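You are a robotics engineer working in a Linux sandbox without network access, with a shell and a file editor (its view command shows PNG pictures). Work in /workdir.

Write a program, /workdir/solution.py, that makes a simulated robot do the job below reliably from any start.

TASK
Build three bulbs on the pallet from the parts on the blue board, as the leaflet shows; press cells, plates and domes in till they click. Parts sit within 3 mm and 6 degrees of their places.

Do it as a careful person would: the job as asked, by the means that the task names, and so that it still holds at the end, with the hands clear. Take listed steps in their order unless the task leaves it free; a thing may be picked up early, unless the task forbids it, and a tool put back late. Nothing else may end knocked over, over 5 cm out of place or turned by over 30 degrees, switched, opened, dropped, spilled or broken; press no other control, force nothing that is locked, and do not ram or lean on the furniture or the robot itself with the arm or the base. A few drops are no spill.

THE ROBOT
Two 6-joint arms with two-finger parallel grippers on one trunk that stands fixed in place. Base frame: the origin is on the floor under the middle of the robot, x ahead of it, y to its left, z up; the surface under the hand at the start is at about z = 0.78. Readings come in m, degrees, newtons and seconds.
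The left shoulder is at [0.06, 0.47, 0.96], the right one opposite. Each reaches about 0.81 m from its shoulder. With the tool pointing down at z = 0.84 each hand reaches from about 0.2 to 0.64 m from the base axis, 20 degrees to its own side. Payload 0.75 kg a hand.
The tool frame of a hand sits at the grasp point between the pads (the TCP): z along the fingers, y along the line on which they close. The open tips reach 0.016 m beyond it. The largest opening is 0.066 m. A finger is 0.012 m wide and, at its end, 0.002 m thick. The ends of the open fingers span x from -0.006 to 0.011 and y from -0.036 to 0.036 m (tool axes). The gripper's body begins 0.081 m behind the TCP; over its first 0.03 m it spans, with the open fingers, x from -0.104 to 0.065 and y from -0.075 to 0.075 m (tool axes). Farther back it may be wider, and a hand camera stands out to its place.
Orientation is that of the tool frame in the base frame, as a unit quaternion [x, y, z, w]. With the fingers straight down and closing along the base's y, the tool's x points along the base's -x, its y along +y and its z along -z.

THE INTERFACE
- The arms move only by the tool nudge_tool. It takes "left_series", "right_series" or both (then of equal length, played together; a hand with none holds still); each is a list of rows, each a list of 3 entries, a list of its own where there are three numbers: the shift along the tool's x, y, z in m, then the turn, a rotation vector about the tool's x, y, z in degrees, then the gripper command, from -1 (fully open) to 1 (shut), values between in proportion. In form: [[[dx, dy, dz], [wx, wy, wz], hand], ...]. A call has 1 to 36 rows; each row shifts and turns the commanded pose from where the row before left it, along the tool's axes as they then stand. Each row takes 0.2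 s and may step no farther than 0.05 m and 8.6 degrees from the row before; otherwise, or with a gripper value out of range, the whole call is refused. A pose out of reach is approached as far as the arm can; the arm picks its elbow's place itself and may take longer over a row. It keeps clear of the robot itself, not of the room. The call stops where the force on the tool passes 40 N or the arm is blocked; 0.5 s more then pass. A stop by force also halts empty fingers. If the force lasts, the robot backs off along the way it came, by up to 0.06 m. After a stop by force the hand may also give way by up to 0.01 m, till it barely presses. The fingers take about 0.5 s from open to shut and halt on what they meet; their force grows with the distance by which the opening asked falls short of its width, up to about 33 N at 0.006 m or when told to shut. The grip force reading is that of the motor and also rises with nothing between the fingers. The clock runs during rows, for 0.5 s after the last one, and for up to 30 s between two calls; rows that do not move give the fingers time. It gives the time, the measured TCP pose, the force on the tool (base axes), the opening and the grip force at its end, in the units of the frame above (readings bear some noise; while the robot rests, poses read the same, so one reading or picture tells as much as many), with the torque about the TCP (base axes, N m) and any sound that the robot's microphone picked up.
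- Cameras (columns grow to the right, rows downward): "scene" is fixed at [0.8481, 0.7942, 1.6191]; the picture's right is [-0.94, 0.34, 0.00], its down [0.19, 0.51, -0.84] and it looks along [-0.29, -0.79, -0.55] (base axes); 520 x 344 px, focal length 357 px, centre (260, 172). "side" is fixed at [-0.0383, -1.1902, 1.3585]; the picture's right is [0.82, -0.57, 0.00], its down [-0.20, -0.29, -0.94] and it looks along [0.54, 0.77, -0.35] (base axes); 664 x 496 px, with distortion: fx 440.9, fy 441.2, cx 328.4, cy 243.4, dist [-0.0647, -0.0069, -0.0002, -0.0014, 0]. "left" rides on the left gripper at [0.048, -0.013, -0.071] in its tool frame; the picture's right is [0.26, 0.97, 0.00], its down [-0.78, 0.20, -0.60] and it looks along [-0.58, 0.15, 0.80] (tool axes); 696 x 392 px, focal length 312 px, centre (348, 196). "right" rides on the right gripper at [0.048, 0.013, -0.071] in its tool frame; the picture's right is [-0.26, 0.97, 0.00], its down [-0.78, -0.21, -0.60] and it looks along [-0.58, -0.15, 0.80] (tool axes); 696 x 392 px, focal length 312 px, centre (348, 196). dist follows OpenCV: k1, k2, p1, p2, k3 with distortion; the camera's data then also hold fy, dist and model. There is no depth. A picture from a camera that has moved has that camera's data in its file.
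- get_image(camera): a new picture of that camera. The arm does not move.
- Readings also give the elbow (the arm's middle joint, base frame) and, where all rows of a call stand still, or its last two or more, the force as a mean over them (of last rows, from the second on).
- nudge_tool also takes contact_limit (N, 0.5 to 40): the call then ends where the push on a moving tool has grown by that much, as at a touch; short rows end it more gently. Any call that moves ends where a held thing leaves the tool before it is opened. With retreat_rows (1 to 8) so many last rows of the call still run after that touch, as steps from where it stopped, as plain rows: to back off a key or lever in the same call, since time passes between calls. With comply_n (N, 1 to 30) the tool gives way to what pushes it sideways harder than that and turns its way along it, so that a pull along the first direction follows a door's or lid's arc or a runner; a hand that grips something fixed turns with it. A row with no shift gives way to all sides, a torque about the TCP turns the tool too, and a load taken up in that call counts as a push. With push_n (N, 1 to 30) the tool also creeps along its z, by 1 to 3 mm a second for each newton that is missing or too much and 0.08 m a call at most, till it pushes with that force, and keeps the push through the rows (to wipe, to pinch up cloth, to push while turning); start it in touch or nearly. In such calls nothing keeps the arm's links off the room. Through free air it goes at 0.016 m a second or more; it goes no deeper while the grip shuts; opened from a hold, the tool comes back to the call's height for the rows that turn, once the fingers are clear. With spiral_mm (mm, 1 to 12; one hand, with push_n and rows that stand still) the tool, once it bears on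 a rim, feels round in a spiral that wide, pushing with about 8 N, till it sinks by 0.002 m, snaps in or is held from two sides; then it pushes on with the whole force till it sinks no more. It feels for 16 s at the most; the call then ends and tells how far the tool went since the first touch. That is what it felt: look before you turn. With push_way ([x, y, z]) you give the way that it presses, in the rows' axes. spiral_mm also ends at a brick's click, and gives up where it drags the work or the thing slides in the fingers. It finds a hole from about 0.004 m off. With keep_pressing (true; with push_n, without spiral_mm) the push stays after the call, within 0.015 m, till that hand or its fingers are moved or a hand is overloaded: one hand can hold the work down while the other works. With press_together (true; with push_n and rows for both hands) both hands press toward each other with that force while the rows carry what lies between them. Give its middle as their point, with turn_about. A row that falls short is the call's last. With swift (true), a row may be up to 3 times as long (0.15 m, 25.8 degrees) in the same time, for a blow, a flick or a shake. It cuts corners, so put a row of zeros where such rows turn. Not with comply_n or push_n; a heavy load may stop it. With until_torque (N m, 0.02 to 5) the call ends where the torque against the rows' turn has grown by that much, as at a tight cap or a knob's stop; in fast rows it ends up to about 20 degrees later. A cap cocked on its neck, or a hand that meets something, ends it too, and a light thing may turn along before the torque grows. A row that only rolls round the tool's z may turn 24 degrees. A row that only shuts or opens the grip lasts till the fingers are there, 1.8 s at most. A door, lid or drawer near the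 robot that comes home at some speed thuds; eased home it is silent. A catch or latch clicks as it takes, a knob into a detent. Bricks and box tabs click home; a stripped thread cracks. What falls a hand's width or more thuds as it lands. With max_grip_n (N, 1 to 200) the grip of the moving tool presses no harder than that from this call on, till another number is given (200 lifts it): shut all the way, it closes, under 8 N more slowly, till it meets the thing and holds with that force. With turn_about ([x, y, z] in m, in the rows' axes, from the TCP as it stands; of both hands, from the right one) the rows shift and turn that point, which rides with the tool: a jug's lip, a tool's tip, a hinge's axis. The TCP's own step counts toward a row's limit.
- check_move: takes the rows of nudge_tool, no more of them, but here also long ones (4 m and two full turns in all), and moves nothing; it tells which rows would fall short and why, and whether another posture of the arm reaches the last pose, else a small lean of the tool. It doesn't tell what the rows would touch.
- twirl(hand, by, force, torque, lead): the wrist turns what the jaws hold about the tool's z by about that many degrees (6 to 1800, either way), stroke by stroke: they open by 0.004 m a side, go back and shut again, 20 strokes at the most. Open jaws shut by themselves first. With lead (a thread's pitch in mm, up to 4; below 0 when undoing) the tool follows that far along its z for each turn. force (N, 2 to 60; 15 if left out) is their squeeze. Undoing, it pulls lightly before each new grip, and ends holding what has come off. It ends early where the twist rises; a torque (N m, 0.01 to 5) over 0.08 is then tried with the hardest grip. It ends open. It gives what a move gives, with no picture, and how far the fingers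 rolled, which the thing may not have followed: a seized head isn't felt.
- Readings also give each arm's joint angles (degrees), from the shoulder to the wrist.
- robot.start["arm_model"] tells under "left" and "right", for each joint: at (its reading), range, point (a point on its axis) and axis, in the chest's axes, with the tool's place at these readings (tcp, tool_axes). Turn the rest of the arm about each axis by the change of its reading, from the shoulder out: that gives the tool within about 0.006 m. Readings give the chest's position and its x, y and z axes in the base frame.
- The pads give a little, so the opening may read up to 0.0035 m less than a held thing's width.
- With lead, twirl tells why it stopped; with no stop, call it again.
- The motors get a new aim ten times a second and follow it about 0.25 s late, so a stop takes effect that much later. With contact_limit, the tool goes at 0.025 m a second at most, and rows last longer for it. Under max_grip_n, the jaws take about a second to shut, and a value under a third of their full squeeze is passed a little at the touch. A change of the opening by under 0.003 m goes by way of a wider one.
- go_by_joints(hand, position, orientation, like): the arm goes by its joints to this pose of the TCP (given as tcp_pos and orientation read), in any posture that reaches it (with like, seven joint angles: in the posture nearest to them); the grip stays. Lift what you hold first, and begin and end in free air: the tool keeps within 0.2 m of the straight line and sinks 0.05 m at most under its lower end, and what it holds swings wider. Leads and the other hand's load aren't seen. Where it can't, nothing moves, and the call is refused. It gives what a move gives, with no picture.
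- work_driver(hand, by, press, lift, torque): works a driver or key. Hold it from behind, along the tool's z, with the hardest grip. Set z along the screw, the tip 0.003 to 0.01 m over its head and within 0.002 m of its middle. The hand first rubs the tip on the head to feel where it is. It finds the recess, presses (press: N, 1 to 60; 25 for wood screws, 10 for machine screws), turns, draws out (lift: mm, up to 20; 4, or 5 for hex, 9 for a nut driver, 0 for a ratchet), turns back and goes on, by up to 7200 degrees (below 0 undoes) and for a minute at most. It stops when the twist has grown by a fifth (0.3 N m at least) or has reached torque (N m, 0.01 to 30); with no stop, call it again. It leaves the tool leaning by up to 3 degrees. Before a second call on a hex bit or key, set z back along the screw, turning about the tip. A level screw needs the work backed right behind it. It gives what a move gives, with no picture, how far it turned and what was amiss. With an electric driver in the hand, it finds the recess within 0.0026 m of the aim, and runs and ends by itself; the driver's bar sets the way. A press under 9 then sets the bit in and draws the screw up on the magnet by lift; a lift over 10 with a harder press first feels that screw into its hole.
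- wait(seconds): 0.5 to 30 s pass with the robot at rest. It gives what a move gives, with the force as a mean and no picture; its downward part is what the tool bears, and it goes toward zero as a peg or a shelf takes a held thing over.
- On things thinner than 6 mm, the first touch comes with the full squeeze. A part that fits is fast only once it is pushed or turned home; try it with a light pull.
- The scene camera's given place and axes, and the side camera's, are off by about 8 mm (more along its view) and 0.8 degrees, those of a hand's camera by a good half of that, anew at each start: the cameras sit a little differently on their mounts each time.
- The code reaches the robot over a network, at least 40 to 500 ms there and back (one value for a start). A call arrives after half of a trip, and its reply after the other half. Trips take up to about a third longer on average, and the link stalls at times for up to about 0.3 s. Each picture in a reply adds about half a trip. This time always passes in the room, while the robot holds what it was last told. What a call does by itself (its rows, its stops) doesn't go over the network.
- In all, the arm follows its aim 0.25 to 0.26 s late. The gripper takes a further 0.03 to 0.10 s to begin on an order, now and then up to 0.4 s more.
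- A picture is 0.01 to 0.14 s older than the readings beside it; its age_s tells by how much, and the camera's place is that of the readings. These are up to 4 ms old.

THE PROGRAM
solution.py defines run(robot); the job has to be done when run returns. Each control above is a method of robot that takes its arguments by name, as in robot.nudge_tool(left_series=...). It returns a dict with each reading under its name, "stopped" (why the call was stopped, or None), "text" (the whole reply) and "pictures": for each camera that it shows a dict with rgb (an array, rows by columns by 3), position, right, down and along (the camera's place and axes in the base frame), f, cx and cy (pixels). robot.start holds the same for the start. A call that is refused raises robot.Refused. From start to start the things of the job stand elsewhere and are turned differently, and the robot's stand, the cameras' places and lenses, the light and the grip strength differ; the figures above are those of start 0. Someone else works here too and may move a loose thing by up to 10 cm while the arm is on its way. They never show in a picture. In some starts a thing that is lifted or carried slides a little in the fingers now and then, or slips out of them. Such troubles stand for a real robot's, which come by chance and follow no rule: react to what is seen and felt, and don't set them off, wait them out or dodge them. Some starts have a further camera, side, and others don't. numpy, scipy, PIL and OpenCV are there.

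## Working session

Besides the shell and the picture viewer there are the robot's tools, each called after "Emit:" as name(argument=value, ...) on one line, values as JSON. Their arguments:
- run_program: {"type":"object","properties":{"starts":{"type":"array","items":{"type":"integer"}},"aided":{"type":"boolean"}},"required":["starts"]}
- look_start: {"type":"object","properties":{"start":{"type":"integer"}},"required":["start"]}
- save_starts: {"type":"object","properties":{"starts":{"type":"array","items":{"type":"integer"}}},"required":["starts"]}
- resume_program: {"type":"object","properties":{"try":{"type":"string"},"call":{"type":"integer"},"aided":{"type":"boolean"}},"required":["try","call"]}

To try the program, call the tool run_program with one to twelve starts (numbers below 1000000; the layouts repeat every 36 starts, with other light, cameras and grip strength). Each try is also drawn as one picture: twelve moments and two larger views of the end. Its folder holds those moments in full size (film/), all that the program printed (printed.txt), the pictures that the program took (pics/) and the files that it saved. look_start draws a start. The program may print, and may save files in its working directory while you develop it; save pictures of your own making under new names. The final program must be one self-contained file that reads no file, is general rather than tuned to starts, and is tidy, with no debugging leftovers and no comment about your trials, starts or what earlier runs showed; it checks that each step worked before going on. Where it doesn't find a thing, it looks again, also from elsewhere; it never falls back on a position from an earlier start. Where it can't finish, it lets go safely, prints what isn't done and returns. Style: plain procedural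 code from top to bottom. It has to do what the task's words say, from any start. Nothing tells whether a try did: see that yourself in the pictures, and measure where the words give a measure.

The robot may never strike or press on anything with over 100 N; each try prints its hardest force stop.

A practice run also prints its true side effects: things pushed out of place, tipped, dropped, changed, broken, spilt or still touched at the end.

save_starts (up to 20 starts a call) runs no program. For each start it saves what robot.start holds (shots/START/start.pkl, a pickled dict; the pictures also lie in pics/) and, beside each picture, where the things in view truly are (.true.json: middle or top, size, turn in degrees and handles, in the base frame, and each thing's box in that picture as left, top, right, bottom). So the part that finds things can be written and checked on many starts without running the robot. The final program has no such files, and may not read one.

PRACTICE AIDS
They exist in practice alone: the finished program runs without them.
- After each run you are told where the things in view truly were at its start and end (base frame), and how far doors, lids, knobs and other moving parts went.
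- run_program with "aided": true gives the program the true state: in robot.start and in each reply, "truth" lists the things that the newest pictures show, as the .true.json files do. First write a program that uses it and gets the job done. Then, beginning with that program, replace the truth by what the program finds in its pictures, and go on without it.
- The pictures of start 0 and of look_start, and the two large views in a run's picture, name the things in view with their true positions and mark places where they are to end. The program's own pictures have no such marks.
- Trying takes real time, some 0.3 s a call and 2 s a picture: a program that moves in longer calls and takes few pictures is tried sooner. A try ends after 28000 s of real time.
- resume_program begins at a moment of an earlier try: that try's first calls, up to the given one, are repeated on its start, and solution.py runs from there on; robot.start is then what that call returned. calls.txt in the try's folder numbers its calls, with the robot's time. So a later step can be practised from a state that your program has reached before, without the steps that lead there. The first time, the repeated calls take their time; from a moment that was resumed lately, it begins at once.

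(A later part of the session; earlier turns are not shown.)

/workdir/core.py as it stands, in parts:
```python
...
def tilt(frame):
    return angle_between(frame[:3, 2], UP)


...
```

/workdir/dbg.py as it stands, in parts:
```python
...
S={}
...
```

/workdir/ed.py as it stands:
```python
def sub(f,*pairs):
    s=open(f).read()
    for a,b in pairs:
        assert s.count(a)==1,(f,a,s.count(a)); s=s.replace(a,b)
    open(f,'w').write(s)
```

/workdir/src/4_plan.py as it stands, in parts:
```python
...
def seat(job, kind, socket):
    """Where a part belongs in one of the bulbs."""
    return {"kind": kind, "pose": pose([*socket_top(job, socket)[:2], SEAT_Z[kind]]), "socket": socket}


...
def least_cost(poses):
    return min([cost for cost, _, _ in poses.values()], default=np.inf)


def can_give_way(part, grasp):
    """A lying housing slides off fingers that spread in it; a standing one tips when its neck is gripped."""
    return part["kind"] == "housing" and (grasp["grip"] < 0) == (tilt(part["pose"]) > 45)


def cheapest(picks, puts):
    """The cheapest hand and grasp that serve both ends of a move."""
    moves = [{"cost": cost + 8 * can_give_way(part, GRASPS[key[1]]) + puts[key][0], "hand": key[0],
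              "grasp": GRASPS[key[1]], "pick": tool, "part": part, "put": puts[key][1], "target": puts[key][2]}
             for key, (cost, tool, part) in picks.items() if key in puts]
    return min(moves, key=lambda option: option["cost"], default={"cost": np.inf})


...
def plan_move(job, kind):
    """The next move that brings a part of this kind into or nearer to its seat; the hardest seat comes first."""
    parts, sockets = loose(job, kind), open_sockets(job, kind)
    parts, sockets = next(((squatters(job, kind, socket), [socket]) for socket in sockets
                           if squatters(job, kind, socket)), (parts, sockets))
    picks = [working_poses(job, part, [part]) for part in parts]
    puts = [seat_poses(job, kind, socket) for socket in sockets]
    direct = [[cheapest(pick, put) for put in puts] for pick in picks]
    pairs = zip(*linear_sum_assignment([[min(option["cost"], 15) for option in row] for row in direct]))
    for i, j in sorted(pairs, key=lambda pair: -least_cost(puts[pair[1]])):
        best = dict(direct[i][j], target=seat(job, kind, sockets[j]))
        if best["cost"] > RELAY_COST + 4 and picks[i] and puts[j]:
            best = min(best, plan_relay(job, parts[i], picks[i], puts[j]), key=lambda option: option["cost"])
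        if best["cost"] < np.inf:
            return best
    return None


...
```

```bash
cd /workdir; ALL="034_start111:48 034_start112:48 034_start115:48 034_start116:48 034_start120:48 034_start130:48 034_start132:48 035_start145:48 035_start146:48 035_start148:48 035_start149:48 035_start150:48 035_start170:48 035_start171:48 035_start173:48 035_start175:48 035_start177:48 035_start178:48 037_start181:48 037_start190:55 037_start193:48 037_start195:48 037_start196:48 037_start197:48 037_start198:48 037_start199:56 037_start200:48 037_start201:49 037_start203:55 041_start212:54 041_start205:48"; echo $ALL > v/all.txt; time python3 pl.py $ALL | sort -n > v/plan_before.txt; cut -c1-250 v/plan_before.txt
```

```text
 1 035_start145 20s: Hl>1 L30 c3 | Hl>0 L20 c1 | Hl t65>(-20,96) L30 c17 | Hr>2 L20 c1 | Cl>0 L15 c1 | Cl>1 L30 c3 | Cr>2 L15 c1 | Pl>0 L15 c2 | Pr>1 L15 c0 | Pr>2 L0 c0 | Dr>0 L30 c2 | Dr>1 L15 c1 | Dr>2 L0 c0
 1 037_start181 19s: Hl>0 L20 c0 | Hl>1 L30 c3 | Hl t65>(-20,96) L30 c17 | Hr>2 L20 c1 | Cl>0 L15 c1 | Cr>1 L30 c2 | Cr>2 L15 c2 | Pl>0 L15 c2 | Pr>1 L15 c0 | Pr>2 L0 c0 | Dr>0 L30 c3 | Dr>1 L15 c1 | Dr>2 L0 c0
 2 035_start146 21s: Hln t73>0 L65 c6 | Hr>1 L30 c4 | Hr>2 L20 c7 | Cl>0 L30 c3 | Cl>(-90,144) L15 c7 | Cr>1 L0 c1 | Cr>2 L0 c0 | Pr>0 L30 c2 | Pr>1 L15 c1 | Pr>2 L0 c0 | Dr>0 L15 c1 | Dr>1 L0 c0 | Dr>2 L0 c0
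 3 034_start111 30s: Hl>1 L30 c2 | Hl>0 L20 c0 | Hl>(-90,12) L10 c6 | Hr>2 L0 c0 | Cr t42>(0,-311) L-60 c12 | Cr>1 L15 c1 | Cl>0 L15 c1 | Cr>2 L0 c1 | Pr>1 L15 c1 | Pl>0 L15 c1 | Pr>2 L0 c0 | Dr>1 L15 c1 | Dr>0 L30 c2 | Dr>2 L0 c0
 4 034_start112 37s: Cr t41>(0,-348) L-60 c13 | Hl>0 L30 c3 | Hln t73>(19,180) L65 c12 | Hr>2 L20 c1 | Hrn t73>1 L75 c11 | Cr>0 L30 c2 | Cr>1 L30 c2 | Cr>2 L0 c0 | Pr>0 L15 c1 | Pr>1 L0 c0 | Pr>2 L0 c0 | Dr>0 L15 c0 | Dr>1 L0 c0 | Dr>2 L0 c0
 4 035_start148 35s: Cr t42>(0,-348) L-60 c13 | Hl>0 L30 c3 | Hln t73>(19,180) L65 c12 | Hr>2 L20 c1 | Hrn t73>1 L75 c11 | Cr>0 L30 c2 | Cr>1 L30 c2 | Cr>2 L0 c1 | Pr>0 L15 c1 | Pr>1 L0 c0 | Pr>2 L0 c0 | Dr>0 L15 c0 | Dr>1 L0 c0 | Dr>2 L0 c0
 5 035_start149 19s: Hl>0 L30 c1 | Hln t72>1 L65 c8 | Hln t73>(-90,240) L65 c13 | Hr>2 L30 c3 | Cl>0 L30 c2 | Cr>1 L15 c1 | Cr>2 L0 c1 | Pr>0 L30 c2 | Pr>1 L15 c0 | Pr>2 L0 c0 | Dr>0 L30 c1 | Dr>1 L15 c1 | Dr>2 L0 c0
 6 035_start150 43s: Hl>0 L30 c3 | Hr>2 L20 c6 | Hr>1 L30 c2 | Cl>0 L30 c4 | Cl t93>(-110,300 lying) L-88 c26 | Cl t92>(-20,84) L60 c13 | Cr>2 L15 c2 | Cr>1 L30 c8 | Pr>0 L15 c0 | Pr>1 L0 c0 | Pr>2 L0 c0 | Dr>0 L15 c1 | Dr>1 L0 c0 | Dr>2 L-15 c1
 7 034_start115 21s: Hl>0 L30 c6 | Hl>(-20,84) L30 c8 | Hr>1 L30 c1 | Hl>(-20,84) L30 c8 | Hr>2 L30 c1 | Cl>0 L30 c6 | Cr>1 L30 c5 | Cr>2 L15 c1 | Pr>0 L45 c5 | Pr>1 L30 c1 | Pr>2 L15 c1 | Dr>0 L45 c4 | Dr>1 L30 c2 | Dr>2 L15 c0
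 8 034_start116 19s: Hl>0 L30 c2 | Hl>(-20,0) L30 c10 | Hl>(-10,120) L20 c13 | Hr>1 L30 c6 | Hr>2 L20 c1 | Cl>0 L30 c3 | Cr>1 L30 c3 | Cr>2 L30 c5 | Pl>0 L30 c3 | Pr>1 L30 c2 | Pr>2 L15 c2 | Dr>0 L45 c5 | Dr>1 L30 c2 | Dr>2 L-30 c1
10 037_start190 14s: Hl>(-30,240) L30 c9 | Hr>2 L10 c0 | Hr>1 L10 c0 | Hr>0 L30 c1 | Cl>(-90,240) L15 c6 | Cr>2 L0 c1 | Cr>1 L30 c3 | Cr>0 L30 c5 | Pr>2 L-30 c1 | Pr>1 L-15 c1 | Pr>0 L0 c0 | Dr>0 L0 c0 | Dr>2 L0 c0 | Dr>1 L0 c0
12 034_start120 15s: Hl>0 L30 c3 | Hr>1 L30 c7 | Hln t72>(-20,84) L65 c11 | Hr>2 L0 c0 | Cl>0 L30 c4 | Cr>1 L15 c2 | Cr>2 L15 c2 | Pr>0 L15 c1 | Pr>1 L0 c0 | Pr>2 L-15 c0 | Dr>0 L15 c1 | Dr>1 L0 c0 | Dr>2 L0 c0
13 037_start193 14s: Hr>0 L30 c1 | Hr>1 L20 c1 | Hl>(-90,240) L0 c6 | Hr>2 L20 c1 | Cr>0 L15 c1 | Cr>1 L0 c1 | Cr>2 L0 c0 | Pr>0 L-30 c1 | Pr>1 L-15 c0 | Pr>2 L-15 c0 | Dr>0 L15 c0 | Dr>1 L0 c0 | Dr>2 L0 c0
15 037_start195 16s: Hr>2 L0 c0 | Hr>1 L20 c1 | Hr>0 L30 c3 | Cr>2 L15 c1 | Cl>(-30,144) L45 c11 | Cr>1 L0 c0 | Cr>0 L30 c6 | Pr>0 L15 c0 | Pr>2 L-15 c0 | Pr>1 L0 c0 | Dr>0 L15 c0 | Dr>2 L0 c0 | Dr>1 L0 c0
16 037_start196 25s: Hr>0 L30 c3 | Hr>1 L30 c1 | Hl>(-90,240) L30 c8 | Hr>2 L20 c1 | Cl>(-90,240) L0 c7 | Cr>0 L30 c2 | Cr>1 L0 c1 | Cr>2 L0 c0 | Pr>0 L15 c0 | Pr>1 L0 c0 | Pr>2 L0 c0 | Dr>0 L15 c1 | Dr>1 L15 c0 | Dr>2 L0 c0
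17 037_start197 22s: Hl>0 L30 c2 | Hl>(-20,84) L20 c7 | Hr>1 L20 c0 | Hl>(-20,84) L20 c7 | Hr>2 L20 c1 | Cl>0 L30 c3 | Cr>1 L15 c1 | Cr>2 L0 c1 | Pr>0 L-30 c3 | Pr>1 L15 c1 | Pr>2 L0 c0 | Dr>0 L30 c2 | Dr>1 L15 c1 | Dr>2 L-15 c1
18 037_start198 17s: Hl>0 L30 c3 | Hl>(-90,240) L0 c6 | Hr>2 L20 c1 | Hr>1 L30 c7 | Cr>0 L15 c1 | Cr>2 L0 c0 | Cr>1 L0 c1 | Pr>0 L15 c0 | Pr>2 L-15 c0 | Pr>1 L0 c0 | Dr>0 L15 c1 | Dr>2 L-15 c0 | Dr>1 L0 c0
19 037_start199 15s: Hl>0 L30 c3 | Hl>(-20,144) L10 c6 | Hr>2 L10 c0 | Hr>1 L20 c0 | Cl>0 L30 c4 | Cr>1 L0 c1 | Cr>2 L0 c0 | Pr>0 L15 c0 | Pr>1 L0 c0 | Pr>2 L-15 c0 | Dr>0 L15 c1 | Dr>1 L0 c0 | Dr>2 L0 c0
20 037_start200 16s: Hl>0 L30 c1 | Hl>1 L30 c7 | Hl>(-20,84) L20 c6 | Hr>2 L10 c0 | Cl>0 L30 c2 | Cr>1 L15 c1 | Cr>2 L0 c0 | Pr>0 L30 c1 | Pr>1 L-15 c1 | Pr>2 L0 c0 | Dr>0 L-30 c2 | Dr>1 L-15 c1 | Dr>2 L0 c0
21 037_start201 10s: Hl>0 L20 c1 | Hl>1 L30 c3 | Hr>2 L30 c2 | Cl>0 L15 c1 | Cl>1 L30 c3 | Cr>2 L15 c2 | Pl>0 L30 c1 | Pr>1 L15 c1 | Pr>2 L0 c0 | Dr>0 L30 c2 | Dr>1 L15 c1 | Dr>2 L0 c0
22 034_start130 10s: Hln t73>1 L65 c5 | Hl>0 L20 c1 | Hr>2 L20 c1 | Cl>1 L30 c3 | Cl>0 L15 c2 | Cr>2 L30 c8 | Pr>1 L15 c1 | Pl>0 L15 c2 | Pr>2 L0 c0 | Dr>1 L15 c1 | Dr>0 L30 c3 | Dr>2 L0 c0
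23 037_start203 15s: Hl>1 L30 c3 | Hl>0 L20 c1 | Hr>2 L20 c0 | Cl>1 L30 c3 | Cl>0 L15 c1 | Cl>(-90,84) L0 c7 | Cr>2 L15 c1 | Pr>1 L15 c1 | Pl>0 L30 c2 | Pr>2 L0 c0 | Dr>1 L15 c1 | Dr>0 L30 c3 | Dr>2 L0 c0
24 034_start132 29s: Hl>0 L30 c3 | Hl>(-20,144) L20 c6 | Hr>2 L10 c0 | Hr>1 L20 c6 | Cr t47>(-90,-275) L-60 c16 | Cr>0 L15 c1 | Cr>2 L0 c0 | Cr>1 L0 c2 | Pr>0 L15 c1 | Pr>1 L0 c0 | Pr>2 L0 c0 | Dr>0 L15 c1 | Dr>1 L0 c0 | Dr>2 L0 c0
25 041_start205 9s: Hl>0 L30 c3 | Hr>2 L20 c6 | Hr>1 L30 c3 | Cl>0 L30 c4 | Cr>1 L15 c1 | Cr>2 L0 c1 | Pr>0 L15 c1 | Pr>1 L0 c0 | Pr>2 L0 c0 | Dr>0 L15 c0 | Dr>1 L0 c0 | Dr>2 L0 c0
26 035_start170 23s: Hln t79>0 L65 c6 | Hr>1 L30 c2 | Hl>(-20,84) L30 c6 | Hr>2 L0 c0 | Cl t90>(-10,348) L-60 c16 | Cl>0 L30 c4 | Cr>1 L15 c1 | Cr>2 L0 c1 | Pr>0 L15 c1 | Pr>1 L0 c0 | Pr>2 L-15 c0 | Dr>0 L15 c1 | Dr>1 L0 c0 | Dr>2 L0 c0
27 035_start171 29s: Cr t41>(-90,-179) L75 c17 | Hln t72>0 L65 c7 | Hl>(-90,240) L0 c8 | Hr>1 L30 c3 | Hl>(-20,144) L30 c11 | Hr>2 L30 c1 | Cl>(-30,144) L30 c10 | Cr>0 L30 c3 | Cr>1 L15 c2 | Cr>2 L15 c1 | Pr>0 L30 c2 | Pr>1 L15 c2 | Pr>2 L15 c1 | Dr>
29 035_start173 31s: Hl>(-30,144) L30 c11 | Hl>(19,204) L30 c17 | Hr>0 L30 c7 | Hr>1 L30 c3 | Hr>2 L30 c1 | Cl t86>(-30,144) L-45 c13 | Cl>(-90,240) L0 c9 | Cr>0 L30 c6 | Cr>1 L30 c4 | Cr>2 L15 c1 | Pr>0 L30 c2 | Pr>1 L15 c2 | Pr>2 L15 c1 | Dr>0 L30 
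31 035_start175 17s: Hl>0 L30 c5 | Hr>1 L30 c3 | Hln t73>(-20,84) L65 c11 | Hr>2 L10 c0 | Cr>0 L30 c2 | Cr>1 L15 c1 | Cr>2 L0 c1 | Pr>0 L30 c1 | Pr>1 L15 c1 | Pr>2 L0 c0 | Dr>0 L30 c1 | Dr>1 L15 c0 | Dr>2 L0 c0
32 041_start212 10s: Hr>0 L30 c3 | Hl>(-60,228) L30 c12 | Hr>1 L20 c1 | Hr>2 L0 c0 | Cr>0 L30 c8 | Cr>1 L15 c1 | Cr>2 L15 c1 | Pr>0 L15 c2 | Pr>1 L15 c1 | Pr>2 L0 c0 | Dr>0 L30 c1 | Dr>1 L15 c0 | Dr>2 L0 c0
33 035_start177 13s: Hr>0 L30 c3 | Hr>1 L20 c1 | Hl>(-90,240) L30 c8 | Hr>2 L20 c0 | Cr>0 L30 c6 | Cr>1 L15 c1 | Cr>2 L0 c0 | Pr>0 L15 c2 | Pr>1 L-15 c1 | Pr>2 L0 c0 | Dr>0 L30 c1 | Dr>1 L15 c0 | Dr>2 L0 c0
34 035_start178 15s: Hl>0 L20 c1 | Hl>1 L30 c3 | Hln t72>(-20,-71) L65 c17 | Hr>2 L0 c0 | Cl>0 L15 c1 | Cr>1 L15 c1 | Cr>2 L0 c1 | Pr>1 L15 c1 | Pl>0 L15 c2 | Pr>2 L0 c0 | Dr>1 L-30 c1 | Dr>0 L30 c2 | Dr>2 L0 c0
real	5m29.016s
user	10m22.643s
sys	0m8.069s
```

```bash
cd /workdir; python3 - <<'E'
from ed import sub
sub('src/4_plan.py',
('cost + 8 * can_give_way(','cost + 15 * can_give_way('),
('''    """The next move that brings a part of this kind into or nearer to its seat; the hardest seat comes first."""''',
'''    """The next move that brings a part of this kind into or nearer to its seat. A lying part that can go
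    straight there comes first, while there is the most room; else the hardest seat."""'''),
('''    for i, j in sorted(pairs, key=lambda pair: -least_cost(puts[pair[1]])):
''','''    order = [(tilt(parts[i]["pose"]) > 45 and direct[i][j]["cost"] < 15, least_cost(puts[j]), i, j) for i, j in pairs]
    for _, _, i, j in sorted(order, reverse=True):
'''))
E
./build.sh; time python3 pl.py 035_start145:48 037_start181:48 035_start146:48 034_start112:48 035_start149:48 035_start150:48 034_start120:48 034_start130:48 034_start132:48 035_start170:48 035_start171:48 035_start173:48 035_start175:48 035_start178:48 041_start212:54 034_start116:48 | sort -n | cut -c1-220
```

```text
 1 035_start145 29s: Hln t65>2 L65 c9 | Hl>1 L30 c3 | Hl>0 L20 c1 | Cl>0 L15 c1 | Cl>1 L30 c3 | Cr>2 L15 c1 | Pl>0 L15 c2 | Pr>1 L15 c0 | Pr>2 L0 c0 | Dr>0 L30 c2 | Dr>1 L15 c1 | Dr>2 L0 c0
 1 037_start181 17s: Hln t65>2 L65 c9 | Hl>0 L20 c0 | Hl>1 L30 c3 | Cl>0 L15 c1 | Cr>1 L30 c2 | Cr>2 L15 c2 | Pl>0 L15 c2 | Pr>1 L15 c0 | Pr>2 L0 c0 | Dr>0 L30 c3 | Dr>1 L15 c1 | Dr>2 L0 c0
 2 035_start146 21s: Hln t73>0 L65 c6 | Hr>1 L30 c4 | Hr>2 L20 c7 | Cl>0 L30 c3 | Cl>(-90,144) L15 c7 | Cr>1 L0 c1 | Cr>2 L0 c0 | Pr>0 L30 c2 | Pr>1 L15 c1 | Pr>2 L0 c0 | Dr>0 L15 c1 | Dr>1 L0 c0 | Dr>2 L0 c0
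 4 034_start112 17s: Cr t41>(0,-348) L-60 c13 | Hrn t73>2 L65 c7 | Hln t73>1 L65 c7 | Hl>0 L30 c3 | Cr>0 L30 c2 | Cr>1 L30 c2 | Cr>2 L0 c0 | Pr>0 L15 c1 | Pr>1 L0 c0 | Pr>2 L0 c0 | Dr>0 L15 c0 | Dr>1 L0 c0 | Dr>2 L0 c0
 5 035_start149 19s: Hln t72>1 L65 c6 | Hl>0 L30 c1 | Hln t73>(-90,240) L65 c13 | Hr>2 L30 c3 | Cl>0 L30 c2 | Cr>1 L15 c1 | Cr>2 L0 c1 | Pr>0 L30 c2 | Pr>1 L15 c0 | Pr>2 L0 c0 | Dr>0 L30 c1 | Dr>1 L15 c1 | Dr>2 L0 c0
 6 035_start150 42s: Hl>0 L30 c3 | Hr>2 L20 c6 | Hr>1 L30 c2 | Cl>0 L30 c4 | Cl t93>(-110,300 lying) L-88 c26 | Cl t92>(-20,84) L60 c13 | Cr>2 L15 c2 | Cr>1 L30 c8 | Pr>0 L15 c0 | Pr>1 L0 c0 | Pr>2 L0 c0 | Dr>0 L15 c1 | 
 8 034_start116 19s: Hl>0 L30 c2 | Hl>(-20,0) L30 c10 | Hl>(-10,120) L20 c13 | Hr>1 L30 c6 | Hr>2 L20 c1 | Cl>0 L30 c3 | Cr>1 L30 c3 | Cr>2 L30 c5 | Pl>0 L30 c3 | Pr>1 L30 c2 | Pr>2 L15 c2 | Dr>0 L45 c5 | Dr>1 L30 c2 | D
12 034_start120 16s: Hl>0 L30 c3 | Hr>1 L30 c7 | Hln t72>(-20,84) L65 c11 | Hr>2 L0 c0 | Cl>0 L30 c4 | Cr>1 L15 c2 | Cr>2 L15 c2 | Pr>0 L15 c1 | Pr>1 L0 c0 | Pr>2 L-15 c0 | Dr>0 L15 c1 | Dr>1 L0 c0 | Dr>2 L0 c0
22 034_start130 11s: Hln t73>1 L65 c5 | Hl>0 L20 c1 | Hr>2 L20 c1 | Cl>1 L30 c3 | Cl>0 L15 c2 | Cr>2 L30 c8 | Pr>1 L15 c1 | Pl>0 L15 c2 | Pr>2 L0 c0 | Dr>1 L15 c1 | Dr>0 L30 c3 | Dr>2 L0 c0
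24 034_start132 31s: Hl>0 L30 c3 | Hl>(-20,144) L20 c6 | Hr>2 L10 c0 | Hr>1 L20 c6 | Cr t47>(-90,-275) L-60 c16 | Cr>0 L15 c1 | Cr>2 L0 c0 | Cr>1 L0 c2 | Pr>0 L15 c1 | Pr>1 L0 c0 | Pr>2 L0 c0 | Dr>0 L15 c1 | Dr>1 L0 c0 |
26 035_start170 21s: Hln t79>0 L65 c6 | Hr>1 L30 c2 | Hl>(-20,84) L30 c6 | Hr>2 L0 c0 | Cl t90>(-10,348) L-60 c16 | Cl>0 L30 c4 | Cr>1 L15 c1 | Cr>2 L0 c1 | Pr>0 L15 c1 | Pr>1 L0 c0 | Pr>2 L-15 c0 | Dr>0 L15 c1 | Dr>1 L0
27 035_start171 28s: Cr t41>(-90,-179) L75 c17 | Hln t72>0 L65 c7 | Hl>(-90,240) L0 c8 | Hr>1 L30 c3 | Hl>(-20,144) L30 c11 | Hr>2 L30 c1 | Cl>(-30,144) L30 c10 | Cr>0 L30 c3 | Cr>1 L15 c2 | Cr>2 L15 c1 | Pr>0 L30 c2 | P
29 035_start173 34s: Hl>(-30,144) L30 c11 | Hl>(19,204) L30 c17 | Hr>0 L30 c7 | Hr>1 L30 c3 | Hr>2 L30 c1 | Cl t86>(-30,144) L-45 c13 | Cl>(-90,240) L0 c9 | Cr>0 L30 c6 | Cr>1 L30 c4 | Cr>2 L15 c1 | Pr>0 L30 c2 | Pr>1 L1
31 035_start175 11s: Hln t73>1 L65 c9 | Hl>0 L30 c5 | Hr>2 L30 c3 | Cr>0 L30 c2 | Cr>1 L15 c1 | Cr>2 L0 c1 | Pr>0 L30 c1 | Pr>1 L15 c1 | Pr>2 L0 c0 | Dr>0 L30 c1 | Dr>1 L15 c0 | Dr>2 L0 c0
32 041_start212 13s: Hr>0 L30 c3 | Hl>(-60,228) L30 c12 | Hr>1 L20 c1 | Hr>2 L0 c0 | Cr>0 L30 c8 | Cr>1 L15 c1 | Cr>2 L15 c1 | Pr>0 L15 c2 | Pr>1 L15 c1 | Pr>2 L0 c0 | Dr>0 L30 c1 | Dr>1 L15 c0 | Dr>2 L0 c0
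34 035_start178 14s: Hln t72>2 L75 c10 | Hl>0 L20 c1 | Hl>1 L30 c3 | Cl>0 L15 c1 | Cr>1 L15 c1 | Cr>2 L0 c1 | Pr>1 L15 c1 | Pl>0 L15 c2 | Pr>2 L0 c0 | Dr>1 L-30 c1 | Dr>0 L30 c2 | Dr>2 L0 c0
real	3m6.233s
user	5m40.824s
sys	0m4.227s
```

```bash
cd /workdir; python3 lint.py; cat > solution.py <<'E'
import sys; sys.path.insert(0,'/workdir')
import dbg
def run(robot):
    dbg.S['cap']=1100
    dbg.S['sabotage']={'cell':(0.0035,(0,2))}
    dbg.run(robot)
E
```

```text
unused [] dups []
move UNDEFINED {'targets', 'pace'}
```

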